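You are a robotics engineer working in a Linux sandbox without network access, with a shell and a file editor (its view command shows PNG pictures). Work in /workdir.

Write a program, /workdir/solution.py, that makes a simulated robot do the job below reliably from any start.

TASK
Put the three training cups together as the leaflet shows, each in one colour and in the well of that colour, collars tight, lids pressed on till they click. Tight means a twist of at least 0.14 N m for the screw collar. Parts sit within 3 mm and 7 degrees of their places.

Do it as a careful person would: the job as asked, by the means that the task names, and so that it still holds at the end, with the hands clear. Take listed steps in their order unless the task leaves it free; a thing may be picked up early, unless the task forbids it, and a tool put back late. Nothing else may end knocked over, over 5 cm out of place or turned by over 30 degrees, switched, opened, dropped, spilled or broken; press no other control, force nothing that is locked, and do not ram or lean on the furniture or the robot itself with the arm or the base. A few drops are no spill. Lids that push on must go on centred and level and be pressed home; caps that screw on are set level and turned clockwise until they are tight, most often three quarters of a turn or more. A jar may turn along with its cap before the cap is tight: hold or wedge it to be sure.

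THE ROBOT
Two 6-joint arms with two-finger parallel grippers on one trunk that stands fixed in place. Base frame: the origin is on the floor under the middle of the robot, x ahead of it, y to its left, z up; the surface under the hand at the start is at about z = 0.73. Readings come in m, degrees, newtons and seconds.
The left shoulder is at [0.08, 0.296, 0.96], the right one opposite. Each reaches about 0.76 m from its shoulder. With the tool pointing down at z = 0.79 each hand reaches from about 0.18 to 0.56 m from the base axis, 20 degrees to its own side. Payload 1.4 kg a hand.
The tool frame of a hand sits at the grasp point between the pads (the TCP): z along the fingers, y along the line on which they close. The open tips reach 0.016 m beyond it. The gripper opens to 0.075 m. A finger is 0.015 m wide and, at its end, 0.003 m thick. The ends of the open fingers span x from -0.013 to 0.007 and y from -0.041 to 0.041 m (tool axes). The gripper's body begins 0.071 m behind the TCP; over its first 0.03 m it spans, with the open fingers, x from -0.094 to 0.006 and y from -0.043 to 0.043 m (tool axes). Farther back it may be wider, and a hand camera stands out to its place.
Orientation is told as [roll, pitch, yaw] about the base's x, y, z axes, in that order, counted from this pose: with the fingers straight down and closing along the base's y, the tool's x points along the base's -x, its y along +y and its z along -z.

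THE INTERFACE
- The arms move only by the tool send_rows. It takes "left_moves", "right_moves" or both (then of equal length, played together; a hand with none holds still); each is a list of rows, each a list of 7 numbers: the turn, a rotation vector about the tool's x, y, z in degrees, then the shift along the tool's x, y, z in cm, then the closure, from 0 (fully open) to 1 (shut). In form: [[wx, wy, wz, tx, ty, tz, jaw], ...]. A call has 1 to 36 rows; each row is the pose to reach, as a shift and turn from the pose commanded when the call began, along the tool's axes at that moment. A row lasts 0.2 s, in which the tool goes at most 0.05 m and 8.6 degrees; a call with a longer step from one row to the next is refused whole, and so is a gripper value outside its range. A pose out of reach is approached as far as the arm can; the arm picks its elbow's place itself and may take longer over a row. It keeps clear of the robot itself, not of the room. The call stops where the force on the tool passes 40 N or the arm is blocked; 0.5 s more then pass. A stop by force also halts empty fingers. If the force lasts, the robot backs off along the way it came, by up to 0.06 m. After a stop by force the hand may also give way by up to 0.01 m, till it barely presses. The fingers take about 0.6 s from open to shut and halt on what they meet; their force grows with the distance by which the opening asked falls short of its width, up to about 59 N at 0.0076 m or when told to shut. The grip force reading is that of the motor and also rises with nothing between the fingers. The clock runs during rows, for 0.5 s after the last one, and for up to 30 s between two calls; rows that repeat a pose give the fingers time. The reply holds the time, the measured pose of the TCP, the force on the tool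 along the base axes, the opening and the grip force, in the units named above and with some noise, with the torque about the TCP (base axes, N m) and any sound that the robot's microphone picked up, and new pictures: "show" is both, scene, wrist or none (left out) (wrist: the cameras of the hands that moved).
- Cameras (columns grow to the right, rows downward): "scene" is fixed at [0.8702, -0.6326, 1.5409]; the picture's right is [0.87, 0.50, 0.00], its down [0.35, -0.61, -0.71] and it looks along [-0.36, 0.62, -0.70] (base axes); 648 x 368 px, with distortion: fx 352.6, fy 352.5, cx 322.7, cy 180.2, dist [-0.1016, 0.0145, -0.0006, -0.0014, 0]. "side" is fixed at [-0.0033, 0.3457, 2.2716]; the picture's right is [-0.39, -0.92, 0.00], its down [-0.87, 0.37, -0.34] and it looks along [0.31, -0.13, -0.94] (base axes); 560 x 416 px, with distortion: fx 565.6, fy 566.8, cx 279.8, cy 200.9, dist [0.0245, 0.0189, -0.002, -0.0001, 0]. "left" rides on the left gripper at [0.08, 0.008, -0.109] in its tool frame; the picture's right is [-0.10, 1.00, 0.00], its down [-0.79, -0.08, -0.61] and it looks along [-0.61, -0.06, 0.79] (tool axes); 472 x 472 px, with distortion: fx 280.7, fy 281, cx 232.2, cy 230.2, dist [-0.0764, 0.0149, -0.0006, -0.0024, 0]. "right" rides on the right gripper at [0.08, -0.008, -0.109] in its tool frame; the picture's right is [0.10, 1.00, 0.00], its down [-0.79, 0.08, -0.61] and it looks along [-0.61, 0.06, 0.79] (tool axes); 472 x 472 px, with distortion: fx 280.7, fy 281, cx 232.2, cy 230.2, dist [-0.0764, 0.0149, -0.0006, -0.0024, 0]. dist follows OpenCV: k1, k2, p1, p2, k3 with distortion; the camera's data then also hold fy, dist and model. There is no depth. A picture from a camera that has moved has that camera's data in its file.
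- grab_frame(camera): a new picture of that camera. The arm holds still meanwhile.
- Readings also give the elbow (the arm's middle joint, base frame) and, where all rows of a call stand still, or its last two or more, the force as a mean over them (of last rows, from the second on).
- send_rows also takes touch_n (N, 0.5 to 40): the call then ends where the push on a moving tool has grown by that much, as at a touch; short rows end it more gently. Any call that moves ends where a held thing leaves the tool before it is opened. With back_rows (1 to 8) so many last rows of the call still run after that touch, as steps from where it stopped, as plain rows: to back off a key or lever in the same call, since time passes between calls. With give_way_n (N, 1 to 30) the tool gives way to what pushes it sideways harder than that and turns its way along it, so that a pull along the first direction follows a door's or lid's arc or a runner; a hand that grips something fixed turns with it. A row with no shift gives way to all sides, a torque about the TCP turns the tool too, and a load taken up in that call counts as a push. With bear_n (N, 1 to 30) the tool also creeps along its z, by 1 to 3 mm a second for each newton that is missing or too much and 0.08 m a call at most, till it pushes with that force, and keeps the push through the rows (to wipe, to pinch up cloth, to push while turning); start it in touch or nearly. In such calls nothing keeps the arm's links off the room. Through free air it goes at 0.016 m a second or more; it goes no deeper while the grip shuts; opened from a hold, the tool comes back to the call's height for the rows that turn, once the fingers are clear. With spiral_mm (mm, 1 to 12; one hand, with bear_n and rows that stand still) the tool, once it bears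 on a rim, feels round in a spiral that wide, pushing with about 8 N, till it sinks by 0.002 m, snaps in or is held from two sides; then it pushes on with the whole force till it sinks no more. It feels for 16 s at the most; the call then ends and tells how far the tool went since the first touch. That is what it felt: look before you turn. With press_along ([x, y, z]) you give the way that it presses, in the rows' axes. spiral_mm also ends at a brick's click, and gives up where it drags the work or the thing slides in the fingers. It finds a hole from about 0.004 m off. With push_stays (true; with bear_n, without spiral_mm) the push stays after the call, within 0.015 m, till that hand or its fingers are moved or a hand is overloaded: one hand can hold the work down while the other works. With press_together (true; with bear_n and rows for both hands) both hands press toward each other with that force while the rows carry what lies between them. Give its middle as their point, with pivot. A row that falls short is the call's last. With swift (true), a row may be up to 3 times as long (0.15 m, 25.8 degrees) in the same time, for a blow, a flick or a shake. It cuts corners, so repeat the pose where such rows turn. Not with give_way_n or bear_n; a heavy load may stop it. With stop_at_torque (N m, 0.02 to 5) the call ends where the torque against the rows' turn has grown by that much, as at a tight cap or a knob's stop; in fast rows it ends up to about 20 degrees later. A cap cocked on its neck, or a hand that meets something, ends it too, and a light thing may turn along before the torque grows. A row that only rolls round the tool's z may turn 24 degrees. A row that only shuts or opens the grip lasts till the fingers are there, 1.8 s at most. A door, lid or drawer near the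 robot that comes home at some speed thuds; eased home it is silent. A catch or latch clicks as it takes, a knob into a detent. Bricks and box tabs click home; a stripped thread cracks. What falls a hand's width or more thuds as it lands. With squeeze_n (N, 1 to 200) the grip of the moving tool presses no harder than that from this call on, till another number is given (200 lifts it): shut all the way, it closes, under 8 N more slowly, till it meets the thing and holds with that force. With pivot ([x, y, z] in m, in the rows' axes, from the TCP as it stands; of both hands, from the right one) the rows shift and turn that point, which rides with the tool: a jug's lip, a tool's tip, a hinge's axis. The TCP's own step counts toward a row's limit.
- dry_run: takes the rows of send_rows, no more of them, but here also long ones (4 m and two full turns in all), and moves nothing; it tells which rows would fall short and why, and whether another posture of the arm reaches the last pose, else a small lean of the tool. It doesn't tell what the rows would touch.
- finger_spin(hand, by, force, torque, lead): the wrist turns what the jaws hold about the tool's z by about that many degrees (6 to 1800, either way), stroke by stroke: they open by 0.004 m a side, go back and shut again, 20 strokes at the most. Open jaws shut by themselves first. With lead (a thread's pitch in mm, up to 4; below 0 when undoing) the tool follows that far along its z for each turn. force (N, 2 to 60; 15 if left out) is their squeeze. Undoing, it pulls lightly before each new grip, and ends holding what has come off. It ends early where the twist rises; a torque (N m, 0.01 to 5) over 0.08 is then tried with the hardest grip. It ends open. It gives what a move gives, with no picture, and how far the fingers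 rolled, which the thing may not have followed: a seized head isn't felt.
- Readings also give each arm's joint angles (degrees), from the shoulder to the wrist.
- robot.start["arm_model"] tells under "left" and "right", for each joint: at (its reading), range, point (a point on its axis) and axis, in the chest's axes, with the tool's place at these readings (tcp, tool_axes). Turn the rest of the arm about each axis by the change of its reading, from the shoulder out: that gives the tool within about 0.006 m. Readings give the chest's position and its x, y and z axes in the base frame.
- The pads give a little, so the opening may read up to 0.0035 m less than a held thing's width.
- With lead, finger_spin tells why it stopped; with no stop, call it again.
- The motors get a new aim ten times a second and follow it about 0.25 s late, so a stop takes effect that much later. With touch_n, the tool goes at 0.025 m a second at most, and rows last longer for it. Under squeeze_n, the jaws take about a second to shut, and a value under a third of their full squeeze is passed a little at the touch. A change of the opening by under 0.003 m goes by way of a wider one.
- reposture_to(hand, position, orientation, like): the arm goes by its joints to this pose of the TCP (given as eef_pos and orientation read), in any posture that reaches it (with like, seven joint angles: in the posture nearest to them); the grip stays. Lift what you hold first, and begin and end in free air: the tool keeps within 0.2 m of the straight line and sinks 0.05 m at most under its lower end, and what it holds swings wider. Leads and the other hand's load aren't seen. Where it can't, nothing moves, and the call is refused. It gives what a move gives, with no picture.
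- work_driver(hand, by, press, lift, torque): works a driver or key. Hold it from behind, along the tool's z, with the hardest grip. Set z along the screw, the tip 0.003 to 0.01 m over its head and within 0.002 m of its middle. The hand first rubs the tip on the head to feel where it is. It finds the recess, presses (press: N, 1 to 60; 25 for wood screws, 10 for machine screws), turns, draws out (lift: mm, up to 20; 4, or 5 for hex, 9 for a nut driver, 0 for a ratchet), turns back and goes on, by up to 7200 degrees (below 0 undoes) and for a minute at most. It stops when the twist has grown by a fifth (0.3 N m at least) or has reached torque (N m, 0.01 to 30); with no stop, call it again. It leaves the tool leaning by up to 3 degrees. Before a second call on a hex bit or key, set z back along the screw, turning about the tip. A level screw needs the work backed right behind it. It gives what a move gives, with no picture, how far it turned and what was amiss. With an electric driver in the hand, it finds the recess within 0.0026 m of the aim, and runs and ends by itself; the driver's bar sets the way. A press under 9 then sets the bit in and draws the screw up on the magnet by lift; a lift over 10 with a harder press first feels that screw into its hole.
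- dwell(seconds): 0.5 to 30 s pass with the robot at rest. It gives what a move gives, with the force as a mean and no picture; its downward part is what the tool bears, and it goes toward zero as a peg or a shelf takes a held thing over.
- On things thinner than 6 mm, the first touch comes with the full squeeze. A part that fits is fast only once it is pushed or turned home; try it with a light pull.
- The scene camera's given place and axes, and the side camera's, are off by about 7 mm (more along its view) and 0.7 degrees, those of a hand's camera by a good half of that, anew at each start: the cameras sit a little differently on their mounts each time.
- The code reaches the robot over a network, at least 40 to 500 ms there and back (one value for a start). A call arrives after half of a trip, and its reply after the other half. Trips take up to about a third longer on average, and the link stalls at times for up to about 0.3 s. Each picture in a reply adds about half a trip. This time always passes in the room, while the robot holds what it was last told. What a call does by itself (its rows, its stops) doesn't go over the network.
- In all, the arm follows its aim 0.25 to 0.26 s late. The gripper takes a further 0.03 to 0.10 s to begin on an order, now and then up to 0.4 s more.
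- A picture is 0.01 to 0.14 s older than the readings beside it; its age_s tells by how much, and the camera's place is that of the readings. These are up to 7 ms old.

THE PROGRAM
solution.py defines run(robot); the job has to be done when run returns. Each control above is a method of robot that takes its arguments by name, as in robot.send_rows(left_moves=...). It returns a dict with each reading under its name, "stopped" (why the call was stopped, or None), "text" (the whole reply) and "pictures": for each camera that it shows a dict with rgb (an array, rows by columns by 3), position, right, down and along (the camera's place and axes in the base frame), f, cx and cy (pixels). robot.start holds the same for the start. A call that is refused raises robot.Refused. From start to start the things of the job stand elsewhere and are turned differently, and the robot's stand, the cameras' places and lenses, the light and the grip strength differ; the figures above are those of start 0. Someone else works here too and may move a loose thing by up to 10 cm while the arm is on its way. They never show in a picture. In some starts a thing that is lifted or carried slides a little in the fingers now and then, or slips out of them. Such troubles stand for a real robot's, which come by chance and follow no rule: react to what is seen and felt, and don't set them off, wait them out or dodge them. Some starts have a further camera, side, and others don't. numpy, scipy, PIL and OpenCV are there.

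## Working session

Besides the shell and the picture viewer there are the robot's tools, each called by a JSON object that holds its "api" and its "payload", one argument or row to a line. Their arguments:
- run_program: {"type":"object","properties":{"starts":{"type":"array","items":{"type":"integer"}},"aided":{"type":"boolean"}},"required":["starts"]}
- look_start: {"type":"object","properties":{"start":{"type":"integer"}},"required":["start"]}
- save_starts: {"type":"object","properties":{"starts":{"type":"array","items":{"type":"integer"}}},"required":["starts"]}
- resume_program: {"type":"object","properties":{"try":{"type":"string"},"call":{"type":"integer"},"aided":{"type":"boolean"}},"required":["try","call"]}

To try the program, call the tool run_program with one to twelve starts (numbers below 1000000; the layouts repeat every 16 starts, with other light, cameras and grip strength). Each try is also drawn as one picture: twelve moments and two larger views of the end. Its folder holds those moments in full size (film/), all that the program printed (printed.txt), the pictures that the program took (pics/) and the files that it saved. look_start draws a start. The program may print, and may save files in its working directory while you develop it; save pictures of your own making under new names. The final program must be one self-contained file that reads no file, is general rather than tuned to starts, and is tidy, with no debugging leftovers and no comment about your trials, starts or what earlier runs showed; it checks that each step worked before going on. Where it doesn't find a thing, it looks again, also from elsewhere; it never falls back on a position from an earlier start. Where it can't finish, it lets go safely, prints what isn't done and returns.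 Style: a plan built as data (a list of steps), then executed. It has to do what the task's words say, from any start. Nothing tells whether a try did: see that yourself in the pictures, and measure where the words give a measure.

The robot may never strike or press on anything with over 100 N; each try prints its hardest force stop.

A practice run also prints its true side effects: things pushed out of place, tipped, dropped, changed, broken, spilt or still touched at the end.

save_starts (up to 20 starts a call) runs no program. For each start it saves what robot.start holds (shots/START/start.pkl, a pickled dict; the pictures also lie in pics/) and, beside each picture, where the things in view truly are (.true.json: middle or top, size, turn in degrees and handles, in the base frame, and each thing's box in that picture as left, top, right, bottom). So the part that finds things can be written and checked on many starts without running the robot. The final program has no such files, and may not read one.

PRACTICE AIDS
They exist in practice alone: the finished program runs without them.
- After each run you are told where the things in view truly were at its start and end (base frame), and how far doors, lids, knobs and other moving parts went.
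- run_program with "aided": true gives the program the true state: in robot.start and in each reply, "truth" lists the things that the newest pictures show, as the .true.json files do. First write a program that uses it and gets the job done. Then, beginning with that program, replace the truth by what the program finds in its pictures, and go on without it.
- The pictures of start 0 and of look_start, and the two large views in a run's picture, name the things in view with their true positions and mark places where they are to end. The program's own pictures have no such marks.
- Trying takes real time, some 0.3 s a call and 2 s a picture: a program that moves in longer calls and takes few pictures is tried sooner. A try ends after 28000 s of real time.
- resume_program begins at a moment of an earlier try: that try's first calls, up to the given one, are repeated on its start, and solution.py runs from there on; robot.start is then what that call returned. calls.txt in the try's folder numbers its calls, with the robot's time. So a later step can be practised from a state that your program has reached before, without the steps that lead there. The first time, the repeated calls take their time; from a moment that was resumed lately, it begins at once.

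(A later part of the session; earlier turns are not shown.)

```bash
cd /workdir; ls; wc -l src/*.py; cat src/p4_world.py
```

```text
G.pkl
__pycache__
arm_start0_left.pkl
arm_start0_right.pkl
arm_start10_left.pkl
arm_start10_right.pkl
arm_start13_left.pkl
arm_start13_right.pkl
arm_start3_left.pkl
arm_start3_right.pkl
b1.py
build.sh
c1.py
c2.py
cams.pkl
close_023_start0.pk
close_023_start3.pk
cups.py
cups_024.py
cups_026.py
cups_030.py
cups_031.py
dev
dt_004_start0_left.pkl
dt_004_start0_right.pkl
dt_004_start10_left.pkl
dt_004_start10_right.pkl
dt_004_start13_left.pkl
dt_004_start13_right.pkl
dt_004_start3_left.pkl
dt_004_start3_right.pkl
e1.py
e2.py
e3.py
ed.py
f1.py
f2.py
fing.pkl
h1.py
h2.py
h3.py
kin0.py
lab
lk.py
lp.py
mont.py
mv.py
o1.txt
o2.txt
pg.py
pg2.py
pics
pix.npy
pp.py
pv.py
rl.py
rt.py
runs
rv.py
s1.py
s10.py
s11.py
s12.py
s13.py
s14.py
s15.py
s16.py
s17.py
s18.py
s19.py
s2.py
s20.py
s21.py
s22.py
s23.py
s24.py
s25.py
s26.py
s27.py
s28.py
s29.py
s3.py
s30.py
s31.py
s32.py
s33.py
s34.py
s4.py
s5.py
s6.py
s7.py
s8.py
s9.py
sc.py
shots
sl.py
so.py
sol.sh
solution.py
sq.sh
src
src_031
src_ctx6
start0
t1.py
t10.py
t11.py
t2.py
t3.py
t4.py
t5.py
t6.py
t7.py
t8.py
t9.py
tr.py
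tt.py
tv.py
v
vo.py
zv.py
   214 src/p1_geo.py
   190 src/p2_shapes.py
   329 src/p3_vision.py
   504 src/p4_world.py
   375 src/p5_plan.py
   759 src/p6_exec.py
  2371 total

# ---------------------------------------------------------------- what is known of the world

FAINT_MATCH, FAIR_MATCH, GOOD_MATCH, SURE_MATCH = 0.33, 0.42, 0.55, 0.72
CLOSE_RANGE = 0.42

# The workplace, measured from where the holder stands at first.
BOARD_LOW, BOARD_HIGH = np.array([-0.06, -0.43]), np.array([0.22, 0.43])
BOARD_SAMPLES = np.array([(x, y, 0) for x in np.arange(-0.04, 0.2, 0.02) for y in np.arange(-0.4, 0.41, 0.02)])
PEG_PLACES = [(0.146, y) for y in (-0.09, 0.0, 0.09)]

# How a hand holds a part: its pose in the tool's frame, the axis it may swivel round, its width, its pose before.
Hold = namedtuple("Hold", "side grip swivel width taken_from")


@dataclass(eq=False)
class Part:
    kind: str
    colour: int
    index: int
    pose: np.ndarray = None
    last_pose: np.ndarray = None
    sightings: int = 0
    misses: int = 0
    trust: float = 0.0
    seen: Match = None
    fitted: bool = False
    studied: bool = False
    rest_tilts: list = field(default_factory=list)

    @property
    def shape(self):
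        return SHAPES[self.kind]

    @property
    def middle(self):
        return carry(self.pose, self.shape.centre[None])[0]

    @property
    def slot(self):
        start = 2 * ERROR_COUNT + 6 * self.index
        return slice(start, start + 6)

    def __str__(self):
        return self.kind if self.colour in (None, WHITE) else f"{COLOUR_NAMES[self.colour]} {self.kind}"


class World:
    """Kalman filter over both arms' reading errors and the poses of all parts."""

    def __init__(self):
        self.holder = Part("holder", None, 0)
        self.parts = [self.holder]
        for kind in ASSEMBLY:
            for colour in CUP_COLOURS:
                self.parts.append(Part(kind, WHITE if kind == "spout" else colour, len(self.parts)))
        self.errors = {side: ERROR_MEAN.copy() for side in SIDES}
        self.error_slot = {side: slice(i * ERROR_COUNT, (i + 1) * ERROR_COUNT) for i, side in enumerate(SIDES)}
        self.mounts, self.last_reading = {}, {}
        self.workplace, self.surveyed = Part("board", None, len(self.parts)), False
        self.board_chromas = {side: [] for side in SIDES}
        self.held = self.hold = self.grip = None
        self.downhill = UP
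        self.doubt = np.diag(np.r_[ERROR_SIZE, ERROR_SIZE, np.ones(6 * len(self.parts) + 6)] ** 2)

    @property
    def board(self):
        return self.workplace.pose

    def true_pose(self, side, reading):
        return nudge(reading, error_basis(side, reading) @ self.errors[side])

    def reading_for(self, side, pose):
        """What the arm reads when its tool is truly at the pose."""
        reading = pose
        for _ in range(3):
            reading = nudge(pose, -error_basis(side, reading) @ self.errors[side])
        return reading

    def nominal(self, side, poses):
        """True tool poses as an arm without errors in its stand and its tool's seat would have them."""
        errors, base = self.errors[side], shift(*shoulder(side))
        return base @ inverse(nudge(base, errors[16:22])) @ poses @ inverse(nudge(np.eye(4), errors[:6]))

    def loose(self):
        """The parts whose place is known and that no hand holds."""
        return [part for part in self.parts if part.pose is not None and part is not self.held]

    def missing(self):
        return [part for part in self.parts if part.pose is None]

    def lost(self):
        """The missing parts whose place was once known."""
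        return [part for part in self.missing() if part.last_pose is not None]

    def ghosts(self):
        """(kind, pose) of what may still be there though it is lost: the holder, or a whole cup in its well."""
        ghosts = [("holder", part.last_pose) for part in self.lost() if part is self.holder]
        holder = self.holder.last_pose if ghosts else self.holder.pose
        for part in self.lost():
            if part.kind == "cup" and holder is not None:
                well = holder @ shift(*self.holder.shape.well(part.colour)) @ spin(math.pi / 2)
                ghosts += [("cup", well), ("ring", well @ shift(z=0.08)), ("lid", well @ shift(z=0.1))]
        return ghosts

    def pegs(self):
        return [] if self.board is None else [self.board @ shift(x, y) for x, y in PEG_PLACES]

    def well(self, colour):
        return self.holder.pose @ shift(*self.holder.shape.well(colour))

    def solids(self, *but):
        """(shape, colour, pose) of everything that can hide a part."""
        return ([(part.shape, part.colour, part.pose) for part in self.parts
                 if part.pose is not None and part not in but]
                + [(SHAPES["peg"], -1, pose) for pose in self.pegs()])

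    def in_work_area(self, point):
        x, y = point[:2] if self.board is None else (point - self.board[:3, 3])[:2] + (0.48, 0)
        return 0.18 < point[0] and x < 0.77 and -0.65 < y < 0.47

    def put(self, part, pose, doubt):
        """Forget what was known of the part and give it a new pose."""
        part.pose, part.misses, part.trust = pose, 0, 0.0
        self.doubt[part.slot, :] = self.doubt[:, part.slot] = 0
        self.doubt[part.slot, part.slot] = doubt

    def attach(self, part, base, pose, doubt):
        """Give the part a pose that is known relative to another part."""
        self.put(part, pose, doubt)
        link = lever(pose[:3, 3] - base.pose[:3, 3])
        self.doubt[part.slot, :] += link @ self.doubt[base.slot, :]
        self.doubt[:, part.slot] += self.doubt[:, base.slot] @ link.T

    def lose(self, part):
        if part.pose is not None:
            part.last_pose = part.pose
        part.pose, part.trust, part.fitted = None, 0.0, False
        if part is self.held:
            self.held = None

    def take(self, part, hold):
        """From now on the part's state is its pose in the tool's frame."""
        self.held, self.hold, self.grip, part.fitted = part, hold, hold.grip, False
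        self.put(part, part.pose, self.grip_doubt(1.2 * MM, 0.4 * MM))

    def grip_doubt(self, slide, play):
        """Covariance of a grip that may slide between the pads but hardly give across them."""
        doubt = np.diag([slide, play, slide, 50 * play, 45 * slide, 50 * play]) ** 2
        doubt[3:, 3:] += np.outer(self.hold.swivel, self.hold.swivel) * (60 * slide) ** 2
        about = lever(self.grip[:3, 3] - (0, 0, 7 * MM))
        return about @ doubt @ about.T

    def jostle(self, parts, doubt):
        """The parts may have been moved a little, all together."""
        links = np.zeros((len(self.doubt), 6))
        for part in parts:
            links[part.slot] = lever(part.pose[:3, 3] - parts[0].pose[:3, 3])
        self.doubt += links @ doubt @ links.T

    def correct(self, rows, surprise):
        """Kalman update with measurements of unit variance."""
        gain = np.linalg.solve(rows @ self.doubt @ rows.T + np.eye(len(rows)), rows @ self.doubt).T
        step = gain @ surprise
        self.doubt -= gain @ rows @ self.doubt
        self.doubt = (self.doubt + self.doubt.T) / 2
        for side, slot in self.error_slot.items():
            self.errors[side] += step[slot]
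        for part in self.loose() + [self.workplace] * (self.board is not None):
            part.pose = nudge(part.pose, step[part.slot])
        if self.held:
            self.grip = nudge(self.grip, step[self.held.slot])

    def aim(self, view):
        view.tool = self.true_pose(view.side, view.reading)
        view.camera = view.tool @ self.mounts[view.side]
        if self.held and self.hold.side == view.side:
            self.held.pose = view.tool @ self.grip

    def relative_rows(self, view, part):
        """How the state moves the part relative to the camera."""
        rows = np.zeros((6, len(self.doubt)))
        if part is self.held:
            rows[:, part.slot] = np.kron(np.eye(2), view.tool[:3, :3])
        else:
            rows[:, part.slot] = np.eye(6)
            arm = part.pose[:3, 3] - view.tool[:3, 3]
            rows[:, self.error_slot[view.side]] = -lever(arm) @ error_basis(view.side, view.reading)
        return rows

    def measurement(self, view, part, match):
        """A match as rows and surprises of unit variance, allowing for the outline's own errors."""
        ray = match.middle - view.camera[:3, 3]
        depth, angle = (0.002, 0.15 * DEG) if part is self.holder else (0.006, 1.0 * DEG)
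        floor = spread(0, 0, angle, angle)
        floor[:3, :3] = 0.0007 ** 2 * (ray @ ray) * np.eye(3) + depth ** 2 * np.outer(ray, ray)
        about = lever(match.pose[:3, 3] - match.middle)
        soften = np.eye(6) + match.information @ about @ floor @ about.T
        information, pull = np.linalg.solve(soften, match.information), np.linalg.solve(soften, match.pull)
        values, vectors = np.linalg.eigh((information + information.T) / 2)
        root, vectors = np.sqrt(values[values > 1]), vectors[:, values > 1].T
        surprise = root * (vectors @ offset(match.pose, part.pose)) + vectors @ pull / root
        return root[:, None] * vectors @ self.relative_rows(view, part), surprise

    def disagreement(self, rows, surprise):
        return surprise @ np.linalg.solve(rows @ self.doubt @ rows.T + np.eye(len(rows)), surprise)

    def telling(self, view, part, match):
        """Whether a match is good enough to overrule the estimate."""
        count, quality = (80, 0.68) if part.fitted else (60, GOOD_MATCH)
        close = np.linalg.norm(match.middle - view.camera[:3, 3]) < CLOSE_RANGE
        return close and match.count > count and match.quality > quality

    def fuse(self, view, part, match):
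        """Take a match in; if it disagrees with the estimate, the part has moved, but a fitted one stays level."""
        if part is self.held:
            if self.disagreement(*self.measurement(view, part, match)) > 25:
                self.put(part, part.pose, self.grip_doubt(4 * MM, 0.5 * MM))
        elif part.sightings and not self.telling(view, part, match):
            if self.disagreement(*self.measurement(view, part, match)) > 35:
                part.trust *= 0.9
                return
        elif part.fitted:
            if self.disagreement(*self.measurement(view, part, match)) > 35:
                self.jostle([part], spread(1.5 * MM, MM * (part.kind in ("collar", "lid")), 0, 15 * DEG))
                if self.disagreement(*self.measurement(view, part, match)) > 35:
                    part.misses += 1
                    return
        elif self.disagreement(*self.measurement(view, part, match)) > 60:
            self.put(part, *self.at_rest(part.kind, match.pose))
            if self.disagreement(*self.measurement(view, part, match)) > 60:
                self.put(part, match.pose, spread(0.03, 8 * MM, 12 * DEG, 20 * DEG))
        self.correct(*self.measurement(view, part, match))
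        self.aim(view)
        part.seen, part.misses, part.trust = match, 0, max(part.trust, match.quality)
        part.sightings += 1

    def ground(self, point, margin=0.0):
        """Height of what a thing at the point stands on; None in a well or near the board's edge."""
        if self.board is None:
            return None
        if self.holder.pose is not None and any(np.linalg.norm((point - self.well(colour)[:3, 3])[:2]) < 0.012
                                                for colour in CUP_COLOURS):
            return None
        place = carry(inverse(self.board), point[None])[0, :2]
        inside = min((place - BOARD_LOW).min(), (BOARD_HIGH - place).min())
        return None if abs(inside) < margin else BOARD_Z if inside > -0.01 else TABLE_Z

    def at_rest(self, kind, pose, lean=7 * DEG):
        """A rough pose made level unless the part may lean there by more than `lean`, and its covariance."""
        level = turn((0, 0, heading_of(pose)))
        if kind == "holder":
            return frame(level, (*pose[:2, 3], BOARD_Z)), spread(0.05, 0.2 * MM, 0.05 * DEG, 20 * DEG)
        ground = self.ground(pose[:3, 3], 0.035 * (tilt_of(pose) >= lean))
        if kind != "ring" and ground and tilt_of(pose) < 25 * DEG and abs(pose[2, 3] - ground) < 0.02:
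            return frame(level, (*pose[:2, 3], ground)), spread(0.03, 0.3 * MM, 0.3 * DEG, 20 * DEG)
        return pose, spread(0.03, 5 * MM, 12 * DEG, 20 * DEG)

    def wander(self, view):
        """The arm's remainder error fades with the way since its last picture."""
        step = offset(view.reading, self.last_reading.get(view.side, view.reading))
        self.last_reading[view.side] = view.reading
        keep = 0.9 * math.exp(-np.linalg.norm(step[:3]) / 0.15 - np.linalg.norm(step[3:]) / 0.7)
        end = self.error_slot[view.side].stop
        rest = slice(end - 6, end)
        self.errors[view.side][-6:] *= keep
        self.doubt[rest, :] *= keep
        self.doubt[:, rest] *= keep
        self.doubt[rest, rest] += np.diag(ERROR_SIZE[-6:] ** 2) * (1 - keep ** 2)

    def share_in_view(self, view, part):
        return view.shows(carry(inverse(view.camera) @ part.pose, part.shape.cloud[::7])).mean()

    def track(self, view, part):
        """Find a known part again near its expected place."""
        rows = self.relative_rows(view, part)
        doubt = rows @ self.doubt @ rows.T
        distance = np.linalg.norm(part.middle - view.camera[:3, 3])
        blur = math.sqrt(np.trace(doubt[:3, :3]) / 3) * view.focal / distance
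        others = self.solids(part)

        def fit(leeway, reaches):
            return match_shape(view, part.shape, part.colour, part.pose, doubt + leeway, others, reaches)

        match = fit(spread(MM, MM, DEG, 3 * DEG), [reach for reach in (24, 16, 10, 6) if reach < 4 * blur] + [4, 2])
        if match is None or match.count < 30:
            return
        for leeway, reaches in ((spread(0.5 * MM, 0.3 * MM, 0.3 * DEG, DEG), (3, 2)),
                                (spread(10 * MM, 4 * MM, 6 * DEG, 15 * DEG), (16, 10, 6, 4, 2))):
            if match.quality < SURE_MATCH and match.count > 45:
                other = fit(leeway, reaches)
                if other and other.count > 30 and other.quality > max(match.quality + 0.1, GOOD_MATCH + 0.1):
                    match = other
        if match.quality > GOOD_MATCH:
            self.fuse(view, part, match)
        elif distance < CLOSE_RANGE:
            part.trust = 0.0
            part.misses += match.quality < 0.4 and match.count > 45

    def follow(self, view, part):
        """Track a part, and give it up as lost when it keeps failing to show."""
        self.track(view, part)
        if not part.fitted:
            if part.misses >= np.clip(part.sightings, 1, 2):
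                self.lose(part)
        elif part.kind == "cup" and part.misses >= 4:
            stack = [other for other in self.loose()
                     if other.fitted and np.linalg.norm((other.pose - part.pose)[:2, 3]) < 0.02]
            for other in stack * all(other.kind != "collar" for other in stack):
                self.lose(other)

    def follow_grip(self, view):
        """Find the held part again: where it was, or else slid down some way between the pads."""
        part, axes, others = self.held, np.kron(np.eye(2), view.tool[:3, :3]), self.solids(self.held)
        least = 55 if part.kind == "ring" else 30

        def fit(grip, doubt, reaches):
            match = match_shape(view, part.shape, part.colour, view.tool @ grip, axes @ doubt @ axes.T, others, reaches)
            return match.quality if match and match.count > least else 0, grip, doubt, match

        self.doubt[part.slot, part.slot] += self.grip_doubt(0.3 * MM, 0)
        doubt = self.doubt[part.slot, part.slot] + spread(MM, MM, DEG, 3 * DEG)
        quality, _, _, match = fit(self.grip, doubt, (6, 4, 2))
        before, self.downhill = self.downhill, unit(-view.tool[2, :3] * (1, 0, 1))
        if quality < SURE_MATCH + 0.05:
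            ways = [self.downhill] + [before, unit(before + self.downhill)] * bool(before @ self.downhill < 0.95)
            slides = [*2.5 * MM * circle(6)[:, [0, 2, 1]],
                      *(way * length * MM for way in ways for length in range(3, 28, 3))]
            fits = [fit(shift(*slide) @ self.grip, self.grip_doubt(1.5 * MM, 0.4 * MM)
                        + 0.04 * np.pad(np.outer(slide, slide), (0, 3)), (6, 4, 3, 2)) for slide in slides]
            scores = [entry[0] - min(15 * np.linalg.norm(slide), 0.12) for entry, slide in zip(fits, slides)]
            if max(scores) > max(quality, FAIR_MATCH):
                quality, self.grip, doubt, match = fits[np.argmax(scores)]
                self.put(part, view.tool @ self.grip, doubt)
        if quality > (FAINT_MATCH if part.colour == WHITE else FAIR_MATCH):
            self.fuse(view, part, match)

    def find_heading(self, ring, view):
        """Take in a picture after the ring may have turned on its cup by any angle."""
        self.prepare(view)
        fits = [match_shape(view, ring.shape, ring.colour, ring.pose @ spin(angle * DEG), spread(MM, MM, DEG, 10 * DEG),
                            self.solids(ring), (10, 6, 3, 2)) for angle in np.arange(0, 180, 7.5)]
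        best = max(fits, key=lambda match: match.quality ** 3 * match.count if match else 0)
        if best:
            ring.pose = ring.pose @ spin(heading_of(best.pose) - heading_of(ring.pose))
        self.jostle([ring], spread(0, 0, 0, 10 * DEG))
        self.observe(view)

    def find_holder(self, view):
        """Two coloured well floors at the right distance give the holder's pose, if it is not where it was."""
        shape = self.holder.shape
        floors = [(colour, view.on_level(pixel, BOARD_Z + shape.FLOOR)) for colour in CUP_COLOURS
                  for pixel, _ in blobs(view.mask(colour), 120)[:6]]
        poses = [] if self.holder.last_pose is None else [self.holder.last_pose]
        for first, a in floors:
            for second, b in floors:
                if second == first + 1 and abs(np.linalg.norm(a - b) / shape.PITCH - 1) < 0.2:
                    poses.append(frame(turn((0, 0, math.atan2(b[0] - a[0], a[1] - b[1]))), (a + b) / 2)
                                 @ shift(*-(shape.well(first) + shape.well(second)) / 2))
        matches = [match_shape(view, shape, None, pose, spread(0.02, 0.02, 4 * DEG, 6 * DEG), self.solids(),
                               (14, 10, 7, 5, 3, 2)) for pose in poses]
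        matches = [match for match in matches if match and match.quality > GOOD_MATCH and match.count > 100]
        if matches:
            best = max(matches, key=lambda match: match.quality)
            self.put(self.holder, *self.at_rest("holder", best.pose))
            self.correct(*self.measurement(view, self.holder, best))
            self.aim(view)
            self.track(view, self.holder)

    def silhouettes(self, view, solids):
        """Mask of the pixels that the solids cover."""
        mask = np.zeros((view.height, view.width), np.uint8)
        for shape, _, pose in solids:
            points = carry(inverse(view.camera) @ pose, shape.cloud)
            pixels = np.round(view.pixels(points[points[:, 2] > 0.03])).astype(np.int32)
            if len(pixels) > 3:
                cv2.fillConvexPoly(mask, cv2.convexHull(pixels), 1)
        return cv2.dilate(mask, np.ones((5, 5), np.uint8)) > 0

    def unsure(self, colour):
        """The parts of a colour that are missing or were never seen well where they are thought to be."""
        return [part for part in self.parts if part.colour == colour and part is not self.held and not part.fitted
                and (part.pose is None or part.trust < SURE_MATCH or part.sightings < 2 and not part.seen)]

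    def detect(self, view, colour):
        """Explain patches of one colour that no surely known part accounts for."""
        kinds = ("spout",) if colour == WHITE else ("cup", "ring", "collar", "lid")
        tried = []
        while self.unsure(colour) and len(tried) < 6:
            vague = self.unsure(colour)
            solids = self.solids(*vague)
            if self.holder.pose is not None and colour != WHITE:
                solids.append((SHAPES["floor"], colour, self.well(colour)))
            mask = view.mask(colour) & ~self.silhouettes(view, [solid for solid in solids if solid[1] == colour])
            fresh = []
            for pixel, area in blobs(mask, 80):
                place = view.on_level(pixel, BOARD_Z + 0.02)
                distance = np.linalg.norm(place - view.camera[:3, 3])
                if (self.in_work_area(place) and distance < 0.55 and area * (distance / view.focal / MM) ** 2 > 250
                        and all(np.linalg.norm(pixel - other) > 4 for other in tried)):
                    fresh.append(pixel)
            if not fresh:
                return
            tried.append(fresh[0])
            unknown = self.silhouettes(view, [solid for solid in solids if solid[0] is not self.holder.shape])
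            unknown |= (view.hidden > 0) | (view.rgb[..., 0] >= GLARE)
            fits = self.recall(view, colour, fresh[0], solids)
            for support in self.supports(view, fresh[0]):
                fits += self.explain(view, colour, likely_poses(view, fresh[0], mask, unknown, kinds, support), solids)
            if fits:
                self.adopt(view, vague, *max(fits, key=lambda fit: fit[0])[1:])

    def recall(self, view, colour, pixel, solids):
        """(evidence, kind, match) for each lost part that fits the patch at the pixel where it last was."""
        fits = []
        for part in self.lost():
            middle = carry(part.last_pose, part.shape.centre[None])[0]
            if part.colour == colour and np.linalg.norm(view.on_level(pixel, middle[2]) - middle) < 0.07:
                stack = [(other.shape, other.colour, other.last_pose) for other in self.lost()
                         if other is not part and np.linalg.norm((other.last_pose - part.last_pose)[:2, 3]) < 0.01]
                fits += self.explain(view, colour, [(0.6, part.kind, part.last_pose)], solids + stack)
        return fits

    def supports(self, view, pixel):
        """Heights of what a part seen at the pixel may lie on: the table, the holder or a cup."""
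        levels = {(TABLE_Z + BOARD_Z) / 2}
        for part in self.loose() * self.surveyed:
            if part is self.holder or part.fitted and part.kind in ("cup", "collar"):
                cloud = carry(part.pose, part.shape.cloud)
                top = round(cloud[:, 2].max(), 2)
                if np.linalg.norm((cloud - view.on_level(pixel, top + 0.015))[:, :2], axis=1).min() < 0.03:
                    levels.add(top)
        return levels

    def explain(self, view, colour, guesses, solids):
        """(evidence, kind, match) for each of the better guesses that fits the picture's edges."""
        fits, wanted = [], [part.kind for part in self.unsure(colour)]
        guesses = sorted(guesses, key=lambda guess: -guess[0])
        for overlap, kind, guess in guesses[:6]:
            if overlap <= max(0.3, 0.75 * guesses[0][0]):
                break
            level, leaning = self.at_rest(kind, guess), self.at_rest(kind, guess, lean=0)
            for pose, doubt in [level] + [leaning] * (level[0] is not guess and leaning[0] is guess):
                match = match_shape(view, SHAPES[kind], colour, pose, doubt + spread(0, 3 * MM, DEG, 0),
                                    solids, (8, 6, 4, 3, 2))
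                if match and match.count > 45 and match.quality > GOOD_MATCH + 0.05 and self.in_work_area(match.middle):
                    evidence = match.count ** 0.7 * (match.quality - 0.45) * overlap
                    fits.append((evidence * (1.4 if kind in wanted else 1), kind, match))
        return fits

    def adopt(self, view, vague, kind, match):
        """Give a new find to an unsure part of its kind, unless that part explains the picture as well."""
        middle = carry(match.pose, SHAPES[kind].centre[None])[0]
        gaps = {part: 0.15 if part.pose is None else np.linalg.norm(part.middle - middle) for part in vague}
        there = [part for part in vague if gaps[part] < 0.03]
        if any(part.seen and part.seen.quality > match.quality - 0.04 for part in there):
            return
        fitting = [part for part in vague if part.kind == kind and (part in there or not part.seen)]
        if fitting:
            for part in there:
                self.lose(part)
            part = min(fitting, key=lambda part: gaps[part] + 0.2 * (part not in there and part.trust > 0))
            self.put(part, *self.at_rest(kind, match.pose))
            part.sightings = 0
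            self.fuse(view, part, match)

    def balance(self, view):
        """Sort the picture's colours, with the pale board as the camera's colour reference."""
        chromas = self.board_chromas[view.side]
        if self.board is not None and self.held is None:
            points = carry(inverse(view.camera) @ self.board, BOARD_SAMPLES)
            pixels = view.pixels(points[view.shows(points)]).astype(int)
            found = view.chroma[pixels[:, 1], pixels[:, 0]]
            found = found[np.linalg.norm((found - BOARD_CHROMA)[:, :2], axis=1) < 0.15]
            if len(found) > 60:
                chromas.append(np.median(found, 0))
        view.classify(np.median(chromas, 0) if chromas else BOARD_CHROMA)

    def prepare(self, view):
        view.hide_gripper(self.mounts[view.side])
        self.aim(view)
        self.balance(view)

    def observe(self, view):
        """Take in one picture: follow the known parts and search it for the missing ones."""
        self.wander(view)
        self.prepare(view)
        for part in self.parts:
            part.seen = None
        if self.held:
            self.follow_grip(view)
        if self.holder.pose is None:
            self.find_holder(view)
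        elif self.share_in_view(view, self.holder) > 0.15:
            self.follow(view, self.holder)
        if self.holder.seen and not self.surveyed:
            self.attach(self.workplace, self.holder, self.holder.pose, np.zeros((6, 6)))
            self.balance(view)
        for part in sorted(self.loose(), key=lambda part: -part.sightings):
            if part is not self.holder and part.pose is not None and self.share_in_view(view, part) > 0.25:
                self.follow(view, part)
        for colour in (*CUP_COLOURS, WHITE):
            self.detect(view, colour)
```

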